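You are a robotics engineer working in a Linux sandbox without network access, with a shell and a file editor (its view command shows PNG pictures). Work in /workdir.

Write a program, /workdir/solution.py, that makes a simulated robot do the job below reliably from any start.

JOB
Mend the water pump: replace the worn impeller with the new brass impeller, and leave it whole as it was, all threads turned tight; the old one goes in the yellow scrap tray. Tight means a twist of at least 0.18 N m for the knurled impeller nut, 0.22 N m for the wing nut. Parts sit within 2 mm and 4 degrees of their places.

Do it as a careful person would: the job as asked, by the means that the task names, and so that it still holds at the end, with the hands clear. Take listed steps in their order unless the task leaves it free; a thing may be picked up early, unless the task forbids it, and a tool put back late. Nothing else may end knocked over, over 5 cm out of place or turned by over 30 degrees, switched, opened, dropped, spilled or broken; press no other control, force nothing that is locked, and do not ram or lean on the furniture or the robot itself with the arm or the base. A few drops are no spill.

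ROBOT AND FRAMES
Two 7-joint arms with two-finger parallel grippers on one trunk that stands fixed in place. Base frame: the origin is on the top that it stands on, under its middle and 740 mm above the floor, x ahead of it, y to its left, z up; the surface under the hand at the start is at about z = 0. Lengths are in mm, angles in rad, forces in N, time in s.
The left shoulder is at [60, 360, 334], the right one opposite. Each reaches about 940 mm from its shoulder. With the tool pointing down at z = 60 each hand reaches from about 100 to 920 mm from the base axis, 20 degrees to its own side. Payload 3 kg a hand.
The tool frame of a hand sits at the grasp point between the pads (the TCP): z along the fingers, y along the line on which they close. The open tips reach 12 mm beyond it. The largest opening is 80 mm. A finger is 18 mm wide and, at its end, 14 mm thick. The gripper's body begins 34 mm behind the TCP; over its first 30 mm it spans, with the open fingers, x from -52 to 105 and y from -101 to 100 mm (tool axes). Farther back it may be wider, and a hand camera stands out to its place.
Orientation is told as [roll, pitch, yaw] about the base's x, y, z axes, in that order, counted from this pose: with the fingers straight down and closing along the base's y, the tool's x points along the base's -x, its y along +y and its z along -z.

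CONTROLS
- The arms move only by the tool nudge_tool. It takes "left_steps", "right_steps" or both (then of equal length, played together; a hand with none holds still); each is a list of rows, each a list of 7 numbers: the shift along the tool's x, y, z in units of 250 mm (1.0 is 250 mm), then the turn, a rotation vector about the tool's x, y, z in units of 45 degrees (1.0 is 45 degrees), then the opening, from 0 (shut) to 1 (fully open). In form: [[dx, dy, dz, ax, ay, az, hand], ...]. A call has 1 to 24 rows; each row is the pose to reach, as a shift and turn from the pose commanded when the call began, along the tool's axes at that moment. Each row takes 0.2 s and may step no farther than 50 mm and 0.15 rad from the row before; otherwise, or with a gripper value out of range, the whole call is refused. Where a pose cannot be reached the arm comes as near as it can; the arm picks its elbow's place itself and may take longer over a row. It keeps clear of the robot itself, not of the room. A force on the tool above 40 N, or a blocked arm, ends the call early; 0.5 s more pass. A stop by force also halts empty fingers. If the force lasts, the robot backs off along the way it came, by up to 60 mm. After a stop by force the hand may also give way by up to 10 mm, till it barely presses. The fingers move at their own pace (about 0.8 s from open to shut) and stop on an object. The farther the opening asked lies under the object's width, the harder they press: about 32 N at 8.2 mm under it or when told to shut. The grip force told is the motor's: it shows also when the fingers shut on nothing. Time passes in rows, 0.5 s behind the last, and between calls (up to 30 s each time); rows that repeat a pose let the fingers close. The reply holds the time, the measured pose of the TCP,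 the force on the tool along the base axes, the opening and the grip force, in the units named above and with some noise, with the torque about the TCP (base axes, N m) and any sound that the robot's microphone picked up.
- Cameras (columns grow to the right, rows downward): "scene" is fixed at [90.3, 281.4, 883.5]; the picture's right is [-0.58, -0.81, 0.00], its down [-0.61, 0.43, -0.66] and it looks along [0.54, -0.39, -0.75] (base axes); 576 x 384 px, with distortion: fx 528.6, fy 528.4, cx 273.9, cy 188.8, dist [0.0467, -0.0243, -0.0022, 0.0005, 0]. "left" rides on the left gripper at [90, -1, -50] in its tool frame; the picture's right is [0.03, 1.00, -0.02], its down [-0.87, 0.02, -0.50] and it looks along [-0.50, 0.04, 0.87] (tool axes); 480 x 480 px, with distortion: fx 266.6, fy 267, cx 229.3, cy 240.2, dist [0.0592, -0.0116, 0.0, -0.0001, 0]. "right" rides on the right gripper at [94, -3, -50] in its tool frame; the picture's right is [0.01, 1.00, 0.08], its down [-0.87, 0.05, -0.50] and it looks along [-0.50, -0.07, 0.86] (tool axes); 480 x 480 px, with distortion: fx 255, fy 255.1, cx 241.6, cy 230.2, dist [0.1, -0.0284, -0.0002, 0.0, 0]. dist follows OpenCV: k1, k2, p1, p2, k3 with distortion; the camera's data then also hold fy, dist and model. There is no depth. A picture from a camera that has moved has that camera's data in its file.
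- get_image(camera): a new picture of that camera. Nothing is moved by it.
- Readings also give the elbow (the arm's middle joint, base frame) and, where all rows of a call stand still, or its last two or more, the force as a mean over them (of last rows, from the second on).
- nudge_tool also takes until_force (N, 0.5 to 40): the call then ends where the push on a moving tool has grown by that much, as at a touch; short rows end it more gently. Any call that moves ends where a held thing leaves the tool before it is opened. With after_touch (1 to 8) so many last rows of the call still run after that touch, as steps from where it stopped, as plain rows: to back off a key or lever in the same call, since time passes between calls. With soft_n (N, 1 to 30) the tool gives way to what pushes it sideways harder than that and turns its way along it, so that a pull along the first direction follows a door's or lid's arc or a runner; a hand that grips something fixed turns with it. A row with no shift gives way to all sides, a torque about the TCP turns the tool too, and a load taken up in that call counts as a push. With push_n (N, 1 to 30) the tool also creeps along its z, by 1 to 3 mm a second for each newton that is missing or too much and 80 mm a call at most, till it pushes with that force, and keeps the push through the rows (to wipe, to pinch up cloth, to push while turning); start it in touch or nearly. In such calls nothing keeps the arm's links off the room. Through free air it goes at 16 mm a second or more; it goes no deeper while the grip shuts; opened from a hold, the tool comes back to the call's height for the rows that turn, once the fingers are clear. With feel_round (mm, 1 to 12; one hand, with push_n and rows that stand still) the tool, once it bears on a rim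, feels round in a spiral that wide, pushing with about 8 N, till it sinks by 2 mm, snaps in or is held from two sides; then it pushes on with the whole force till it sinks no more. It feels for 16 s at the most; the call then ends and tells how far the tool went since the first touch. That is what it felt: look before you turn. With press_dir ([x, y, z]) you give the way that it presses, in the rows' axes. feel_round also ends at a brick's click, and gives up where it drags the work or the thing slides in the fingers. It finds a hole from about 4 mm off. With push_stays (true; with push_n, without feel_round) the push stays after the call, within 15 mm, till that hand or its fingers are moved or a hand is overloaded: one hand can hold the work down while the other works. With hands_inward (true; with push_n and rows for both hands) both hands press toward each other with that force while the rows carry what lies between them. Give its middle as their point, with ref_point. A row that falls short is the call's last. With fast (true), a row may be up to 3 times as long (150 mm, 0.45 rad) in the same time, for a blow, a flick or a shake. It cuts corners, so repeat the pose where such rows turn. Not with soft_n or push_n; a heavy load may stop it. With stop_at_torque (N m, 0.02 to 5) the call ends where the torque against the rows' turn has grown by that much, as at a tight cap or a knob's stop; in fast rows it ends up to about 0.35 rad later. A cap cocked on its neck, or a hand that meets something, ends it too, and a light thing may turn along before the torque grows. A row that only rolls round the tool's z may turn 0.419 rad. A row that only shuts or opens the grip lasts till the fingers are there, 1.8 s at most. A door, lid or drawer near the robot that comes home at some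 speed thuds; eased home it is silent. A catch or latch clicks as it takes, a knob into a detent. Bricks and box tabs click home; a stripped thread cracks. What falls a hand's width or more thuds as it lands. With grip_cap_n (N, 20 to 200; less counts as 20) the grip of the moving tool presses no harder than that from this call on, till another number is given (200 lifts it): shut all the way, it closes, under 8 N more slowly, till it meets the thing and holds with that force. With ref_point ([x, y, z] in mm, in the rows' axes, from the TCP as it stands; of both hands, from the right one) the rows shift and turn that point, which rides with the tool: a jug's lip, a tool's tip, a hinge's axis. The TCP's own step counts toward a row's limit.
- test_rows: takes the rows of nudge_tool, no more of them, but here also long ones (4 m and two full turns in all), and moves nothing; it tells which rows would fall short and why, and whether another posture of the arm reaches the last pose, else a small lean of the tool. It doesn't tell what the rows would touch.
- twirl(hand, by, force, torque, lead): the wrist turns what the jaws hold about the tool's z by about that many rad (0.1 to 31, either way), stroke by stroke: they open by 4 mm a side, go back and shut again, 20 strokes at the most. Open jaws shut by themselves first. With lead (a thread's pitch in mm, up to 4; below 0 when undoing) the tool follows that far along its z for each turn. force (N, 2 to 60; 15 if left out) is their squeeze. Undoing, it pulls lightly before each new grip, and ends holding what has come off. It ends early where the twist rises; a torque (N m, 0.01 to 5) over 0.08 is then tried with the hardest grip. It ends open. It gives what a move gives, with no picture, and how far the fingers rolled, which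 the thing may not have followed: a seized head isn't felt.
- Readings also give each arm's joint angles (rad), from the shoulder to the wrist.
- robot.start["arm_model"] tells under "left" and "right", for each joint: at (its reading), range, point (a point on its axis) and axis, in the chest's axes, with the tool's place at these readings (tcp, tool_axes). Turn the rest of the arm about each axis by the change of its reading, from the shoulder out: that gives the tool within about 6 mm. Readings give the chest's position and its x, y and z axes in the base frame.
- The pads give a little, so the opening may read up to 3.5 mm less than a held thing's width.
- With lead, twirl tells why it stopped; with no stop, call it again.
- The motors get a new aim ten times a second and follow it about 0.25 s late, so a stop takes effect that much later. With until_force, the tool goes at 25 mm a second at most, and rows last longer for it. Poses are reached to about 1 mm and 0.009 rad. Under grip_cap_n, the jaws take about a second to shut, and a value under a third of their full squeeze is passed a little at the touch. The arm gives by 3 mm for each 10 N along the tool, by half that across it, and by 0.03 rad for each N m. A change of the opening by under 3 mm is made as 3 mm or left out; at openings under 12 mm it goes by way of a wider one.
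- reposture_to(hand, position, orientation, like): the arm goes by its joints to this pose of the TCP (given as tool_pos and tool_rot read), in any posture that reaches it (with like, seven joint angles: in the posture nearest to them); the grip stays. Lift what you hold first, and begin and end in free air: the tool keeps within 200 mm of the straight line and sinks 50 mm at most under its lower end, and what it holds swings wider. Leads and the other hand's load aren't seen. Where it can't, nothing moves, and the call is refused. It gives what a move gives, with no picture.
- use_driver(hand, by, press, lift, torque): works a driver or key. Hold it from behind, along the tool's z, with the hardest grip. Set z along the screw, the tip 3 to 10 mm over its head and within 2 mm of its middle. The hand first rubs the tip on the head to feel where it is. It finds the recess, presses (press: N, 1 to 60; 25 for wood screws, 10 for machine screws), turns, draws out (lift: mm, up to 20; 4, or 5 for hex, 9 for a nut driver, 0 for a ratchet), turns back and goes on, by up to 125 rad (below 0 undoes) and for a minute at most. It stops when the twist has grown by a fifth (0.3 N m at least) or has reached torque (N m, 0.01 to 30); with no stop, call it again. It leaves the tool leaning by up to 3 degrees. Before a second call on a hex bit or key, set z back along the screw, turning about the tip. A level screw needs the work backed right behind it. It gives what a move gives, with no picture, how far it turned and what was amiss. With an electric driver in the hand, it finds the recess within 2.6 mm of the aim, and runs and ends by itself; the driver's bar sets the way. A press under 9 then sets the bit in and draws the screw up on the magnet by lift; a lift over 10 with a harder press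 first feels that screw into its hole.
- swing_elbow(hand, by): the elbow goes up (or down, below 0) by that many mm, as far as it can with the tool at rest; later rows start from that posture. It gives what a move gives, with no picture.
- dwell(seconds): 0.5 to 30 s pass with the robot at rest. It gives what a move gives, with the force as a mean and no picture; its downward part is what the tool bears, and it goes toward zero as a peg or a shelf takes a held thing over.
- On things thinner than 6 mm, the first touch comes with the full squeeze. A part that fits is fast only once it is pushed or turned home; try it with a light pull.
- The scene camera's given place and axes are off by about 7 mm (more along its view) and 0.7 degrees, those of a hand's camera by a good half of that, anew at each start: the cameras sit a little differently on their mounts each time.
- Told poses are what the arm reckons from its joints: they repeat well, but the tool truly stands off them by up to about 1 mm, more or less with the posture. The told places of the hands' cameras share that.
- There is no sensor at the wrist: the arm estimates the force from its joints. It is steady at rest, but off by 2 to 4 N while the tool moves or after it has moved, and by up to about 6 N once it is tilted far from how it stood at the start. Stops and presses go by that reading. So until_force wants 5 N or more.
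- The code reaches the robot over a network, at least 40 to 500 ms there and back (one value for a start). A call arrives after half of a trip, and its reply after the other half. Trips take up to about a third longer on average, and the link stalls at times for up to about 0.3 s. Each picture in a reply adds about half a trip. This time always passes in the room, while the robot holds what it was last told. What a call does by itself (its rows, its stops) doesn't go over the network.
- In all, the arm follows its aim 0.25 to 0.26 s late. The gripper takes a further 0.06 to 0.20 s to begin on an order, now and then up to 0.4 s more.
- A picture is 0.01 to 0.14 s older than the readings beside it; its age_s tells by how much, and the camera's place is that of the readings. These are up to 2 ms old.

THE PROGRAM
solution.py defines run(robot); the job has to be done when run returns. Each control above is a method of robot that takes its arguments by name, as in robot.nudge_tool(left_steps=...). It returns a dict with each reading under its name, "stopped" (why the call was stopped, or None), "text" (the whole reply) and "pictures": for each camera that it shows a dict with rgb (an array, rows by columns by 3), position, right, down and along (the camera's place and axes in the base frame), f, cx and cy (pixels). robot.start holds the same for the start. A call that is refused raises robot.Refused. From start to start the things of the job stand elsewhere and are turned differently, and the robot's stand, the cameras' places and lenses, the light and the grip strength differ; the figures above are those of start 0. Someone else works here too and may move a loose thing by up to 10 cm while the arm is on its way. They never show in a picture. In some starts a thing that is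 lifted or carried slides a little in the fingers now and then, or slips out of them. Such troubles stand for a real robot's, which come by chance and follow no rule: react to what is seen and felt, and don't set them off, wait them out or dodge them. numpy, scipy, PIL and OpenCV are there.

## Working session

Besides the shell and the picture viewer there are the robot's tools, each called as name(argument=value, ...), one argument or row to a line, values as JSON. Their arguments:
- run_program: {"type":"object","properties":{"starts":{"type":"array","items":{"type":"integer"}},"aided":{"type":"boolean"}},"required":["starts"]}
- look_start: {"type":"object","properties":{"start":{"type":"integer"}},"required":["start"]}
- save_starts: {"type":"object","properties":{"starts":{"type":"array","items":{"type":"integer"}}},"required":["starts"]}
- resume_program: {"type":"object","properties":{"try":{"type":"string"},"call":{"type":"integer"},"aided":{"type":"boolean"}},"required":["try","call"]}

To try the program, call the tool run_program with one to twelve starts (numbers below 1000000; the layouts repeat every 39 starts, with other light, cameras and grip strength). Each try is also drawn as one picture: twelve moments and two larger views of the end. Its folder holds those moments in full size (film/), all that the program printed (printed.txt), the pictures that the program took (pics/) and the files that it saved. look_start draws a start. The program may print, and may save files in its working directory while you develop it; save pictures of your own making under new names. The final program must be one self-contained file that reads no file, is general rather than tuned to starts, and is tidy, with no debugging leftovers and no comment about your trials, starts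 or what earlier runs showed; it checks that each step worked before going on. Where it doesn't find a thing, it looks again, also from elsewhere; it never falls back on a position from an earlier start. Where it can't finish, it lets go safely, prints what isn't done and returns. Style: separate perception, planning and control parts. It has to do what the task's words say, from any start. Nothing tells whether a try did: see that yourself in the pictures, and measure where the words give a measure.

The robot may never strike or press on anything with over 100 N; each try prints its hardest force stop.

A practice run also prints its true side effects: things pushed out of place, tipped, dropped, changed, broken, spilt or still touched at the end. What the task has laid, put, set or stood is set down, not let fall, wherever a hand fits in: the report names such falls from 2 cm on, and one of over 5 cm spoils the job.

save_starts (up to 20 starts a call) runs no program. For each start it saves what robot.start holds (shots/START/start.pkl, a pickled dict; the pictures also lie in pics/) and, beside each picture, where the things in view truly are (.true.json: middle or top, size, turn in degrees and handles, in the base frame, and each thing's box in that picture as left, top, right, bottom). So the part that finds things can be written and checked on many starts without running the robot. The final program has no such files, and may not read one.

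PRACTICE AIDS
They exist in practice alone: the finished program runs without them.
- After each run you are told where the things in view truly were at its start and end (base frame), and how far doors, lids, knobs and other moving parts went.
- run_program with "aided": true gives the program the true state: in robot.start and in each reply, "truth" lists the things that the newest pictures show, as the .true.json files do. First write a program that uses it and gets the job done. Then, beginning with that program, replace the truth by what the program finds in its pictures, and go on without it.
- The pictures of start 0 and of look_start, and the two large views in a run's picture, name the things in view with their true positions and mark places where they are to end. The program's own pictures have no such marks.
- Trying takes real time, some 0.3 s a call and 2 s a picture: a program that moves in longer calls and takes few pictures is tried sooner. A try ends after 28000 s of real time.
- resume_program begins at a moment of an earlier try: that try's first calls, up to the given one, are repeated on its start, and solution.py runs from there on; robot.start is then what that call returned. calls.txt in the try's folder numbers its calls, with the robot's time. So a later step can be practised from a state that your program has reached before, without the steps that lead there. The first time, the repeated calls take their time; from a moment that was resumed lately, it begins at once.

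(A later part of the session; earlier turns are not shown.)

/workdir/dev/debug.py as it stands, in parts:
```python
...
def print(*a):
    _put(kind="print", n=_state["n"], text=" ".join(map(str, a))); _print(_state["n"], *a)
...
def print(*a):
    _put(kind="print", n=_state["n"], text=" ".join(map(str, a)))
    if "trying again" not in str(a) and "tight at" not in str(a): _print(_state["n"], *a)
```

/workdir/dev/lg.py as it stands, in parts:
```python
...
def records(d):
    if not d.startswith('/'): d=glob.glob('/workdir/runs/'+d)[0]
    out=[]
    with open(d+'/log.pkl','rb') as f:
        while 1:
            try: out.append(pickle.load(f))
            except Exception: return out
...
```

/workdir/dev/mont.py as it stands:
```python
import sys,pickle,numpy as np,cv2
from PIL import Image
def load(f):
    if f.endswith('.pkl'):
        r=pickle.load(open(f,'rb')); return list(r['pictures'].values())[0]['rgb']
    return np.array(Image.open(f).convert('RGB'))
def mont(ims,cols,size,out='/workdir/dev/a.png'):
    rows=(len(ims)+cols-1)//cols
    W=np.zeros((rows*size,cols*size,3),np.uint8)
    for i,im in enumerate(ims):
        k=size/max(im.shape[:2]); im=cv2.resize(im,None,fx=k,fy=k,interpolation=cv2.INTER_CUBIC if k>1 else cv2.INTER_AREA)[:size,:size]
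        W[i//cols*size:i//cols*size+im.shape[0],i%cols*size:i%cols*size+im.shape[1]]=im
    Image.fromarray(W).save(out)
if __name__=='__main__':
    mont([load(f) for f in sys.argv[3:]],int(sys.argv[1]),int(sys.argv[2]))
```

```bash
cd /workdir/dev && python3 lg.py 044_start66 375 390 | cut -c1-260; python3 lg.py 044_start45 240 249 | cut -c1-260; python3 lg.py 044_start53 226 240 | cut -c1-220;  python3 lg.py 044_start53 503 514 | cut -c1-220
```

```text
375 t717 park/take/seize [753.2 374.1 171.5] 0.000 -0.002 -0.674 F[ 1.  1. -0.] Mz-0.02 w22.4 g40 HELD [ 0.1 -0.2  7.5] tilt 0 
376 t718 pursue/park/take [753.1 374.4 184.1] 0.000 -0.002 -0.674 F[-2.  2.  1.] Mz-0.14 w22.4 g40 HELD [-0.2 -0.4  7.1] tilt 0 
377 t720 carry/reach_to/travel [753.9 373.8 214. ] 0.000 0.005 -0.674 F[-0. -1.  0.] Mz-0.02 w22.4 g40 HELD [0.  0.2 7. ] tilt 0 
378 t722 travel/cross/swing_to [753.6 374.2 213.6] 0.003 0.000 -1.716 F[1. 1. 2.] Mz-0.03 w22.4 g40 HELD [-0.3 -0.6  7.6] tilt 0 
379 t724 reach_to/travel/cross [604.4 453.9 213.1] -0.002 -0.003 -1.567 F[-0.  1.  2.] Mz-0.08 w22.4 g40 HELD [ 0.1 -0.4  7.1] tilt 0 
380 t727 carry/reach_to/travel [603.6 454.9  81.3] -0.002 -0.003 -1.567 F[-0. -2.  1.] Mz0.07 w22.4 g40 HELD [-0.9 -0.6  7.3] tilt 0 
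381 t730 carry/reach_to/travel [603.4 454.9  25.5] -0.002 -0.003 -1.567 F[1. 0. 1.] Mz0.09 w22.4 g40 HELD [ 0.1 -0.4  7.5] tilt 0 
382 PIC pursue/park/set_down/carry/check_hold/look
382 SEE check_hold in_hand knurled nut 0.45 [603.2 454.5   9.6] rise -131.2 err [0.3 0.5 1.7] dyaw 86.1 tilt 0/0
383 t731 set_down/carry/settle [603.7 454.5  19.4] -0.002 -0.003 -1.567 F[-0.  0.  1.] Mz0.15 w22.4 g40 HELD [-0.5 -0.7  7.4] tilt 0 
384 t732 set_down/carry/settle [603.8 455.1  15.6] -0.002 -0.003 -1.567 F[ 1. -0.  0.] Mz0.11 w22.6 g0 HELD [-1.1 -0.8 15.6] tilt 0 
385 t732 set_down/carry/settle [606.4 455.5  22.3] 0.000 -0.002 -1.567 F[0. 1. 3.] Mz-0.01 w0.0 g31 HELD [-1.4 -3.4 22.3] tilt 0 stopped in row 1 (left hand): the force on the tool passed its limit at 59 N (the readings are from after the stop)
385 PRINT the arm met something; trying again
386 t733 pursue/recover/grip [606.1 455.5  21.8] 0.002 -0.002 -1.567 F[1. 1. 2.] Mz-0.02 w0.0 g31 HELD [-1.4 -3.1 21.8] tilt 0 
387 t734 pursue/recover/grip [606.1 455.5  21.9] 0.002 -0.002 -1.567 F[0. 1. 2.] Mz0.0 w12.0 g0  
388 t737 pursue/recover [604.4 455.3 215.1] 0.002 -0.002 -1.567 F[1. 1. 2.] Mz-0.06 w12.0 g0  
389 t739 scan/look/travel [604.5 455.2 215.2] 0.002 -0.002 -1.567 F[0. 1. 2.] Mz-0.05 w80.1 g0  
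390 t741 travel/cross/swing_to [626.6 461.6 246.1] 0.000 0.000 -2.814 F[-1. -1. -1.] Mz-0.06 w80.1 g0  
240 t443 travel/cross/swing_to [704.7 -70.4 257.3] 0.000 0.002 -0.377 F[ 0.  1. -6.] Mz0.03 w52.5 g33 HELD [ 0.7  0.1 28.3] tilt 1 
241 t446 reach_to/travel/cross [315.8 -19.8 257.1] -0.009 0.003 0.121 F[ 1.  0. -6.] Mz0.07 w52.5 g32 HELD [ 1.6  1.3 29.1] tilt 3 
242 t449 carry/reach_to/travel [316.6 -19.4 110.8] -0.009 0.003 0.122 F[ 0.  1. -4.] Mz0.01 w52.5 g33 HELD [ 1.5  0.9 28.8] tilt 3 
243 t452 carry/reach_to/travel [316.2 -19.7  54.4] -0.009 0.003 0.121 F[-0. -1. -6.] Mz0.06 w52.5 g33 HELD [ 2.   1.2 29.4] tilt 3 
244 PIC pursue/park/set_down/carry/check_hold/look
244 SEE check_hold in_hand cover 0.25 [316.2 -19.8  -3.9] rise -149.0 err [ 2.2 -0.7 -2.6] dyaw -1.3 tilt 0/3
245 t453 set_down/carry/settle [316.1 -19.7  49.4] -0.012 0.003 0.121 F[-1.  1. -4.] Mz0.09 w52.5 g32 HELD [ 1.9  1.3 29.4] tilt 3 
246 t454 set_down/carry/settle [316.3 -19.4  47.2] -0.012 -0.002 0.119 F[-0.  0. -6.] Mz0.05 w52.5 g32 HELD [ 1.3  0.9 28.2] tilt 1 stopped in row 1 (right hand): TOUCH
246 PRINT the arm met something; trying again
247 t455 pursue/recover/grip [315.8 -19.3  47.7] -0.002 0.000 0.119 F[-0.  1. -6.] Mz0.02 w52.5 g33 HELD [ 1.8  0.6 28.7] tilt 1 
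248 t458 pursue/recover [316.6 -20.9 234.6] 0.000 0.000 0.119 F[-0.  1. -7.] Mz0.03 w52.5 g32 HELD [ 1.6  0.1 28.6] tilt 2 
249 t467 set_down/carry/reach_to [315.4 -20.2  55. ] 0.003 0.007 0.119 F[ 2.  2. -6.] Mz0.11 w52.5 g32 HELD [ 1.2  0.3 29. ] tilt 2 
226 t466 pursue/park/take [ 614.6 -258.8  242.4] 0.000 0.040 -0.043 F[ -2.  -1. -10.] Mz-0.01 w52.3 g30 HELD [-0.1  0.8 17.4] tilt 0 
227 t469 put_aside/reach_to/travel [ 614.  -258.8  263.7] 0.000 0.040 -0.042 F[ -1.   0. -12.] Mz0.06 w52.3 g30 HELD [-0.6  0.8 16.7] tilt 0 
228 t470 travel/cross/swing_to [ 614.6 -258.   263.6] 0.012 0.036 0.208 F[ -2.   1. -10.] Mz0.0 w52.3 g30 HELD [-0.2  0.9 16.6] tilt 1 
229 t472 reach_to/travel/cross [ 354.4 -368.3  263.8] -0.003 0.099 0.004 F[ -2.   1. -10.] Mz0.04 w52.3 g30 HELD [-0.3  0.4 16.9] tilt 4 
230 t475 put_aside/reach_to/travel [ 355.  -368.6  119.1] -0.005 0.099 0.004 F[ -2.   1. -10.] Mz0.03 w52.3 g30 HELD [-0.7  0.7 17.1] tilt 4 
231 t478 put_aside/reach_to/travel [ 354.  -368.4   56.2] -0.005 0.101 0.004 F[ -2.  -0. -11.] Mz0.11 w52.3 g30 HELD [-0.7  0.5 17.2] tilt 4 
232 t481 carry/put_aside/lower [ 354.5 -368.1   43.3] -0.005 0.096 0.005 F[ -1.   0. -10.] Mz0.13 w52.3 g30 HELD [-2.2  0.2 17.2] tilt 0 stopped in row 12 (right hand): TOUCH
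233 t482 put_aside/release/grip [ 354.7 -368.2   43.5] 0.003 0.097 0.005 F[ 0.  1. -3.] Mz0.05 w64.0 g0 HELD [-2.2  0.1 19.4] tilt 0 
234 t484 carry/put_aside/release [ 354.2 -368.7   68.5] 0.003 0.099 0.005 F[-1.  1. -2.] Mz0.04 w64.0 g0  
234 PRINT the cover needs another grip; trying again
235 t485 pursue/recover/grip [ 354.3 -368.6   68.5] 0.004 0.100 -0.003 F[-1.  0. -2.] Mz0.03 w76.0 g0  
236 t488 pursue/recover [ 355.2 -369.4  241.6] 0.003 0.098 -0.004 F[-1.  1. -4.] Mz-0.03 w76.0 g0  
237 t491 travel/cross/swing_to [ 354.8 -368.2  241.2] -0.052 0.079 -0.519 F[-2. -1. -4.] Mz0.0 w76.0 g0  
238 t492 reach_to/travel/cross [ 352.9 -368.3  242.6] 0.002 0.081 -0.512 F[-1.  1. -3.] Mz0.02 w67.1 g0  
239 t494 see_on_bench/reach_to/travel [ 352.6 -368.   127.3] 0.002 0.082 -0.512 F[ 0. -1. -2.] Mz0.12 w67.1 g0  
240 t495 see_on_bench/reach_to/travel [ 352.2 -368.5  127.1] 0.002 0.080 -0.511 F[ 1. -2. -3.] Mz0.13 w67.1 g0  
503 t958 travel/cross/swing_to [ 354.8 -368.3  242.3] 0.002 0.084 -0.519 F[-1.  2. -1.] Mz0.0 w66.7 g0  
504 t960 see_on_bench/reach_to/travel [ 354.7 -367.9  125. ] 0.000 0.084 -0.517 F[-0.  2. -2.] Mz0.11 w66.7 g0  
505 t960 see_on_bench/reach_to/travel [ 354.7 -367.9  124.8] 0.000 0.082 -0.517 F[-0.  2. -2.] Mz0.12 w66.7 g0  
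506 t962 find/see_on_bench/grip [ 354.7 -367.9  124.8] 0.000 0.082 -0.517 F[-0.  2. -2.] Mz0.11 w80.0 g0  
507 PIC pursue/fit/find/see_on_bench/look
507 SEE see_on_bench standing cover 0.81 [ 355.4 -368.    -2.2] rise -153.0 err [ 0.4 -0.  -0.2] dyaw 0.4 tilt 0/0
508 t966 fit/take/reach_to [ 355.4 -368.1   70. ] 0.000 0.084 -0.517 F[-1.  2. -2.] Mz0.11 w66.7 g0  
509 t967 fit/take/settle [ 355.8 -368.5   50.2] 0.000 0.082 -0.517 F[-3.  0. -2.] Mz0.13 w66.7 g0  
510 t968 fit/take/settle [ 355.3 -367.9   45.3] 0.000 0.084 -0.519 F[-1.  0. -2.] Mz0.06 w66.7 g0  
511 t969 fit/take/settle [ 355.5 -367.4   42.9] -0.003 0.075 -0.515 F[-1.  1. -2.] Mz-0.03 w66.7 g0  
512 t971 take/seize/grip [ 355.6 -367.5   42.3] -0.003 0.075 -0.517 F[ 1.  0. -1.] Mz0.04 w0.0 g24  
512 PRINT the fingers missed the cover; trying again
513 t972 pursue/recover/grip [ 355.6 -367.5   42.3] -0.003 0.075 -0.517 F[ 0.  1. -1.] Mz0.04 w12.1 g0  
514 t976 pursue/recover [ 354.4 -367.1  241.2] -0.003 0.075 -0.517 F[-2.  2. -3.] Mz0.09 w12.1 g0  
```

```bash
cd /workdir/dev && cat tight3.py; python3 tight3.py '044*' | cut -c1-400; python3 - <<'E'
from env import *
for d in sorted(glob.glob('/workdir/runs/044*')):
    R=records(d)
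    C=[r for r in R if r['kind']=='call' and r['name']!='get_image']
    idx=[k for k,r in enumerate(C) if 'tighten' in r['stack']]
    k0=idx[0]; k=k0
    while 'tighten' in C[k]['stack']: k+=1
    o=[]
    for r in C[k0-2:k]:
        sd=r['side']; p=r['rep']
        t=[t for t in p.get('truth',[]) if 'knurled' in t['name']]
        o.append(f"{r['stack'][-1][0]}[{np.degrees(p[sd+'_tool_rot'][2]):.0f} n{t[0]['yaw'] if t else '?'} M{p[sd+'_moment'][2]:.2f}]")
    print(d[-8:],' '.join(o))
E
```

```text
from env import *
for d in sorted(sum([glob.glob('/workdir/runs/'+p) for p in sys.argv[1:]],[])):
    C=[r for r in records(d) if r['kind']=='call' and r['name']!='get_image']; o=[]
    pump,_=pump_of(records(d))
    for r in C:
        s=r['side']; p=np.array(r['rep'][s+'_tool_pos']) if s else None
        if 'screw_down' in r['stack'] and apart(p,pump.position)<10 and 'engage' not in r['stack']:
            t=tr(r['rep'].get('truth'),'knurled nut',p); g=r['rep'][s+'_finger_force']; M=r['rep'][s+'_moment'][2]
            if r['stack'][-1]=='grip' and g<5: o[-1]+='>%.2f'%M
            elif r['stack'][-1]!='grip' and g>5: o.append('%s n%s %.2f'%('T' if 'tighten' in r['stack'] else 'S!' if r['rep']['stopped'] else 'S',t and int(t['yaw']),M)); G=g
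    k=[i for i,x in enumerate(o) if x[0]=='T']
    if k: print(d[-11:],'g%d'%G,' | '.join(o[k[0]-2:]))
44_start101 g32 S n98 -0.24>-0.15 | S! n98 -0.09 | T n98 0.11>-0.07 | T n98 -0.10>-0.07 | T n98 0.20>-0.15 | T n98 0.29>0.01
44_start116 g40 S n-164 -0.13>-0.11 | S! n176 -0.09 | T n176 0.22>-0.12 | T n176 0.11>-0.13
44_start149 g26 S n11 0.07>0.01 | S n11 -0.09>-0.03 | T n11 0.33>0.04 | T n11 0.14>0.02 | T n11 0.04>0.04 | T n11 0.13>0.01 | T n11 0.26>-0.03
044_start41 g32 S n121 -0.18>-0.19 | S! n-17 -0.03 | T n-17 0.08>-0.12 | T n-17 -0.04>-0.29 | T n-17 -0.15>-0.08 | T n-17 0.03>-0.06 | T n-17 0.28>-0.17
044_start45 g32 S n-127 -0.20>-0.17 | S! n143 -0.04 | T n143 0.22>-0.05 | T n143 0.14>-0.07 | T n143 0.03>-0.09 | T n142 0.34>-0.17
044_start50 g33 S n-56 0.00>0.03 | S! n-146 0.22 | T n-146 0.31>-0.03 | T n-147 0.29>0.08 | T n-147 -0.19>-0.05 | T n-147 0.47>-0.01
044_start53 g30 S n-38 0.07>0.07 | S! n-39 0.19 | T n-39 0.24>0.05 | T n-39 0.33>0.16 | T n-39 0.02>0.00 | T n-39 0.51>0.05 | T n-39 0.37>0.08
044_start59 g37 S n-164 0.16>0.19 | S! n122 0.35 | T n121 0.52>0.18 | T n121 0.31>0.18 | T n121 0.23>0.16 | T n121 0.70>0.21
044_start66 g40 S n-53 -0.02>-0.03 | S! n-140 0.23 | T n-141 0.58>0.17 | T n-141 0.06>-0.15 | T n-141 -0.28>-0.12 | T n-141 0.29>-0.06
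044_start73 g37 S n35 0.00>-0.16 | S! n-82 -0.15 | T n-82 0.26>-0.02 | T n-82 0.25>-0.02
044_start76 g37 S n-135 0.05>0.07 | S! n149 0.04 | T n149 0.35>-0.04 | T n149 0.18>0.12 | T n149 0.01>0.10 | T n149 0.42>0.01
044_start94 g43 S n51 -0.04>-0.05 | S! n-27 0.32 | T n-27 0.38>0.02 | T n-27 0.41>0.11
start101 g[74 n98.0 M-0.10] s[62 n98.0 M-0.09] g[63 n98.0 M-0.13] t[54 n98.0 M0.11] g[54 n98.0 M-0.07] g[54 n98.0 M-0.09] t[42 n98.0 M-0.10] g[42 n98.0 M-0.07] g[42 n98.0 M-0.16] t[24 n98.0 M0.20] g[23 n98.0 M-0.15] g[23 n98.0 M-0.05] t[18 n98.0 M0.29] g[18 n98.0 M0.01]
start116 g[-175 n-164.0 M-0.06] s[105 n176.0 M-0.09] g[105 n176.0 M-0.01] t[97 n176.0 M0.22] g[96 n176.0 M-0.12] g[96 n176.0 M-0.01] t[85 n176.0 M0.11] g[84 n176.0 M-0.13]
start149 s[-11 n11.0 M-0.09] g[-11 n11.0 M-0.03] g[-11 n11.0 M-0.12] t[-19 n11.0 M0.33] g[-19 n11.0 M0.04] t[71 n11.0 M0.05] g[71 n11.0 M0.07] t[59 n11.0 M0.14] g[59 n11.0 M0.02] g[59 n11.0 M-0.08] t[40 n11.0 M0.04] g[40 n11.0 M0.04] g[40 n11.0 M-0.08] t[34 n11.0 M0.13] g[34 n11.0 M0.01] g[34 n11.0 M-0.13] t[23 n11.0 M0.26] g[23 n11.0 M-0.03]
_start41 g[-160 n122.0 M-0.33] s[51 n-17.0 M-0.03] g[51 n-17.0 M-0.08] t[43 n-17.0 M0.08] g[43 n-17.0 M-0.12] g[43 n-17.0 M-0.05] t[32 n-17.0 M-0.04] g[31 n-17.0 M-0.29] g[31 n-17.0 M-0.36] t[12 n-17.0 M-0.15] g[12 n-17.0 M-0.08] g[12 n-17.0 M-0.17] t[7 n-17.0 M0.03] g[7 n-17.0 M-0.06] g[7 n-17.0 M-0.05] t[-5 n-17.0 M0.28] g[-5 n-17.0 M-0.17]
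_start45 g[-162 n-128.0 M-0.07] s[24 n143.0 M-0.04] g[25 n143.0 M-0.14] t[16 n143.0 M0.22] g[16 n143.0 M-0.05] g[16 n143.0 M0.12] t[5 n143.0 M0.14] g[5 n143.0 M-0.07] g[5 n143.0 M0.07] t[-14 n143.0 M0.03] g[-15 n143.0 M-0.09] g[-15 n143.0 M-0.18] t[-20 n142.0 M0.34] g[-20 n142.0 M-0.17]
_start50 g[-159 n-57.0 M0.11] s[96 n-146.0 M0.22] g[96 n-146.0 M0.18] t[88 n-146.0 M0.31] g[87 n-146.0 M-0.03] g[87 n-146.0 M0.00] t[76 n-147.0 M0.29] g[76 n-147.0 M0.08] g[76 n-147.0 M0.01] t[57 n-147.0 M-0.19] g[57 n-146.0 M-0.05] g[57 n-146.0 M-0.13] t[52 n-147.0 M0.47] g[51 n-147.0 M-0.01]
_start53 g[-175 n-38.0 M-0.06] s[24 n-39.0 M0.19] g[24 n-39.0 M0.23] t[16 n-39.0 M0.24] g[15 n-39.0 M0.05] g[15 n-39.0 M0.00] t[4 n-39.0 M0.33] g[4 n-39.0 M0.16] g[4 n-39.0 M0.25] t[-15 n-39.0 M0.02] g[-15 n-39.0 M0.00] g[-15 n-39.0 M0.05] t[-20 n-39.0 M0.51] g[-21 n-39.0 M0.05] g[-21 n-39.0 M0.17] t[-32 n-39.0 M0.37] g[-32 n-39.0 M0.08]
_start59 g[-176 n-164.0 M0.14] s[94 n122.0 M0.35] g[94 n121.0 M0.31] t[85 n121.0 M0.52] g[85 n121.0 M0.18] g[85 n121.0 M0.30] t[73 n121.0 M0.31] g[73 n121.0 M0.18] g[73 n121.0 M0.12] t[55 n121.0 M0.23] g[55 n121.0 M0.16] g[55 n121.0 M0.24] t[50 n121.0 M0.70] g[48 n121.0 M0.21]
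_start66 g[85 n-53.0 M0.12] s[-166 n-140.0 M0.23] g[-165 n-140.0 M0.34] t[-174 n-141.0 M0.58] g[-174 n-141.0 M0.17] t[-84 n-141.0 M0.00] g[-84 n-141.0 M0.06] t[-95 n-141.0 M0.06] g[-96 n-141.0 M-0.15] g[-96 n-141.0 M-0.18] t[-115 n-141.0 M-0.28] g[-115 n-141.0 M-0.12] g[-115 n-141.0 M-0.20] t[-120 n-141.0 M0.29] g[-120 n-141.0 M-0.06]
_start73 g[-159 n35.0 M-0.16] s[73 n-82.0 M-0.15] g[73 n-82.0 M-0.03] t[65 n-82.0 M0.26] g[64 n-82.0 M-0.02] g[64 n-82.0 M0.08] t[53 n-82.0 M0.25] g[53 n-82.0 M-0.02]
_start76 g[-170 n-135.0 M0.04] s[78 n149.0 M0.04] g[78 n149.0 M0.04] t[70 n149.0 M0.35] g[69 n149.0 M-0.04] g[69 n149.0 M0.08] t[58 n149.0 M0.18] g[57 n149.0 M0.12] g[57 n149.0 M0.05] t[39 n149.0 M0.01] g[39 n149.0 M0.10] g[39 n149.0 M0.10] t[34 n149.0 M0.42] g[33 n149.0 M0.01]
_start94 g[-166 n51.0 M0.12] s[83 n-27.0 M0.32] g[83 n-27.0 M0.19] t[75 n-27.0 M0.38] g[74 n-27.0 M0.02] g[75 n-27.0 M-0.03] t[63 n-27.0 M0.41] g[63 n-27.0 M0.11]
```

```bash
cd /workdir && cp -r src dev/src_044 && python3 -m black --version; python3 -m pyflakes --version; python3 -m pycodestyle --version; python3 --version; cat dev/names.py dev/env.py; for n in 100 105 110 115 120; do echo $n $(cat src/*.py | awk -v n=$n 'length>n' | wc -l); done
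```

```text
Python 3.13.15
"""undefined global names in solution.py"""
import dis,builtins,types
src=open('/workdir/solution.py').read().split('# ---- development harness')[0]; g={'__name__':'__main__'}; code=compile(src,'solution','exec'); exec(code,g)
used=set()
def walk(c):
    for i in dis.get_instructions(c):
        if i.opname.startswith('LOAD_') and isinstance(i.argval,str) and i.opname!='LOAD_CONST': used.add(i.argval)
        if i.opname=='LOAD_GLOBAL' and i.argval not in g and not hasattr(builtins,i.argval): print('UNDEFINED',i.argval,c.co_name)
    for k in c.co_consts:
        if isinstance(k,types.CodeType): walk(k)
walk(code)
un=[n for n in g if n not in used and not n.startswith('__') and n!='run']+[f'{k}.{m}' for k,v in g.items() if isinstance(v,type) and v.__module__=='__main__' for m in vars(v) if not m.startswith('__') and m not in used]
if un: print('unused',un)
import sys,glob,pickle,time
sys.path.insert(0,'/workdir/dev')
from mont import mont
for f in sorted(glob.glob('/workdir/src/*.py')): exec(compile(open(f).read(),f,'exec'),globals())
np.set_printoptions(suppress=True,precision=2,linewidth=220)
def load(f,mount=None):
    r=pickle.load(open(f,'rb')); v=View(list(r['pictures'].values())[0]); v.truth=r.get('truth'); v.tool=r.get('tool'); v.rec=r
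    if v.tool: v.pose=hand_pose(v.tool[0],v.tool[1],0); v.hide_fingers(v.pose,v.tool[2])
    if mount is None: mount=r.get('mount')
    if mount is not None: v.correct(mount)
    return v
def rgb(v): return (np.exp(v.tone)-25).round().clip(0,255).astype(np.uint8)
def draw(v,o,k=500,box=None,col=(255,0,0)):
    px,n,seen=v.edges_of(o)
    im=rgb(v); im[v.valid==0]=im[v.valid==0]*.7
    c=(px.max(0)+px.min(0))/2; h=int(box or (px.max(0)-px.min(0)).max()*.6+5)
    M=np.array([[k/2/h,0,k/2-c[0]*k/2/h],[0,k/2/h,k/2-c[1]*k/2/h]])
    im=cv2.warpAffine(im,M,(k,k),flags=cv2.INTER_CUBIC)
    for p in px[seen]: cv2.circle(im,tuple(int(round(a)) for a in M@[*p,1]),1,col,-1)
    return im
def TT(v,n,near=None):
    ts=[t for t in v.truth if n in t['name']]
    if not ts: return None
    near=v.tool[0] if near is None else near
    return min(ts,key=lambda t:np.linalg.norm(np.array(t['centre'])-near))
from lg import records,tr,foot
np.set_printoptions(suppress=True,precision=2,linewidth=220)
def view_of(r):
    p=dict(list(r['pics'].values())[0]); p['rgb']=cv2.imdecode(p['png'],1); v=View(p)
    if r['kw']['camera']!='scene': v.correct(r['mount']); v.hide_fingers(r['pose'],r['width'])
    v.rec=r; v.truth=r['rep'].get('truth'); v.pose=r['pose']; v.n=r['n']; return v
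def pics(R,word=None): return [r for r in R if r['kind']=='call' and r['name']=='get_image' and (word is None or word in r['stack'])]
def pump_of(R):
    d,m=[r for r in R if r['kind']=='see' and r['name']=='measure_pump'][-1]['result']; return Pump(**d),m
def kind_of(name): return WING_NUT if 'wing' in name else KNURLED_NUT if 'knurled' in name else COVER if 'cover' in name else IMPELLER
def part_of(d): return Part(d['name'],kind_of(d['name']),d['scale'],d['seat'],d['position'],d['axes'])
def start_of(R): return [r for r in R if r['kind']=='start'][0]['rep']
def survey_views(R):
    pump,m=pump_of(R); V=[]
    for r in pics(R,'survey')[-10:]: r['mount']=m; V.append(view_of(r))
    return V
def planner_of(R,n=10**9):
    pump,m=pump_of(R); V=survey_views(R); b=Bench(V,pump); tray=find_tray(V[:6],b); P={}
    for r in R:
        if r['kind']=='see' and r['n']<=n and r['name'].startswith('locate') and r['stack'][-1]!='hunt' and r['result'][0]>.25 and 'check_hold' not in r['stack']: P[r['result'][1]['name']]=part_of(r['result'][1])
    b.add_top(tray.holds(b.places)|(apart(b.places,P['brass impeller'].position)<50))
    return Planner(Reach(start_of(R),V[0].rec['side']),pump,b,tray,list(P.values())),P
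def drops(pat='026*'):
    for d in sorted(glob.glob('/workdir/runs/'+pat)):
        R=records(d); P=pics(R,'dropped'); seen=[]
        for k in range(len(P)//4):
            V=[view_of(r) for r in P[4*k:4*k+4]]; name=['first wing nut','second wing nut','knurled nut'][k]
            ts=[t for v in V[::-1] for t in v.truth if t['name']==('wing nut' if k<2 else 'knurled impeller nut') and all(apart(t['centre'],o)>8 for o in seen) and (k or t['centre'][2]<100) and t['centre'][2]>-50]
            if ts: seen.append(ts[0]['centre']); yield d,R,name,V,ts[0]
def inspections(pat):
    for d in sorted(glob.glob('/workdir/runs/'+pat)):
        R=records(d); P=pics(R); pump,m=pump_of(R)
        for r in R:
            if r['kind']=='see' and r['name']=='locate_lying' and r['stack'][-1]=='inspect':
                Q=[q for q in P if q['n']<=r['n']][-3:]; p=part_of(r['result'][1]); t=tr(sum([q['rep']['truth'] for q in Q],[]),p.name,p.middle)
                yield d[-11:].strip('/'),r,Q,pump,p,t
100 62
105 26
110 16
115 6
120 0
python3.13: No module named black
python3.13: No module named pyflakes
python3.13: No module named pycodestyle
```

```bash
cd /workdir/dev && python3 - <<'E'
from env import *
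import collections
for d in sorted(glob.glob('/workdir/runs/04[0124]*')+glob.glob('/workdir/runs/039*')):
    R=records(d)
    C=[r for r in R if r['kind']=='call' and r['name']!='get_image' and r['side']]
    op=1
    for k,r in enumerate(C):
        sd=r['side']; p=r['rep']
        if sd+'_steps' in r['kw']: op=r['kw'][sd+'_steps'][-1][6]
        if op==0 and (p[sd+'_finger_force']<18 or p[sd+'_width']<3) and 'left the tool' not in str(p['stopped']) and 'recover' not in r['stack']:
            q=C[k+1]['rep']
            print(d[-11:],r['n'],r['stack'][-3:],p[sd+'_width'],p[sd+'_finger_force'],str(p['stopped'])[-30:],'| next',q[sd+'_width'],q[sd+'_finger_force'],str(q['stopped'])[-30:])
E
```

```text
044_start53 512 ['take', 'seize', 'grip'] 0.0 23.5 None | next 12.1 0.0 None
044_start66 384 ['set_down', 'carry', 'settle'] 22.6 0.2 None | next 0.0 31.0 d pose is now the measured one
044_start66 385 ['set_down', 'carry', 'settle'] 0.0 31.0 d pose is now the measured one | next 0.0 31.0 None
```

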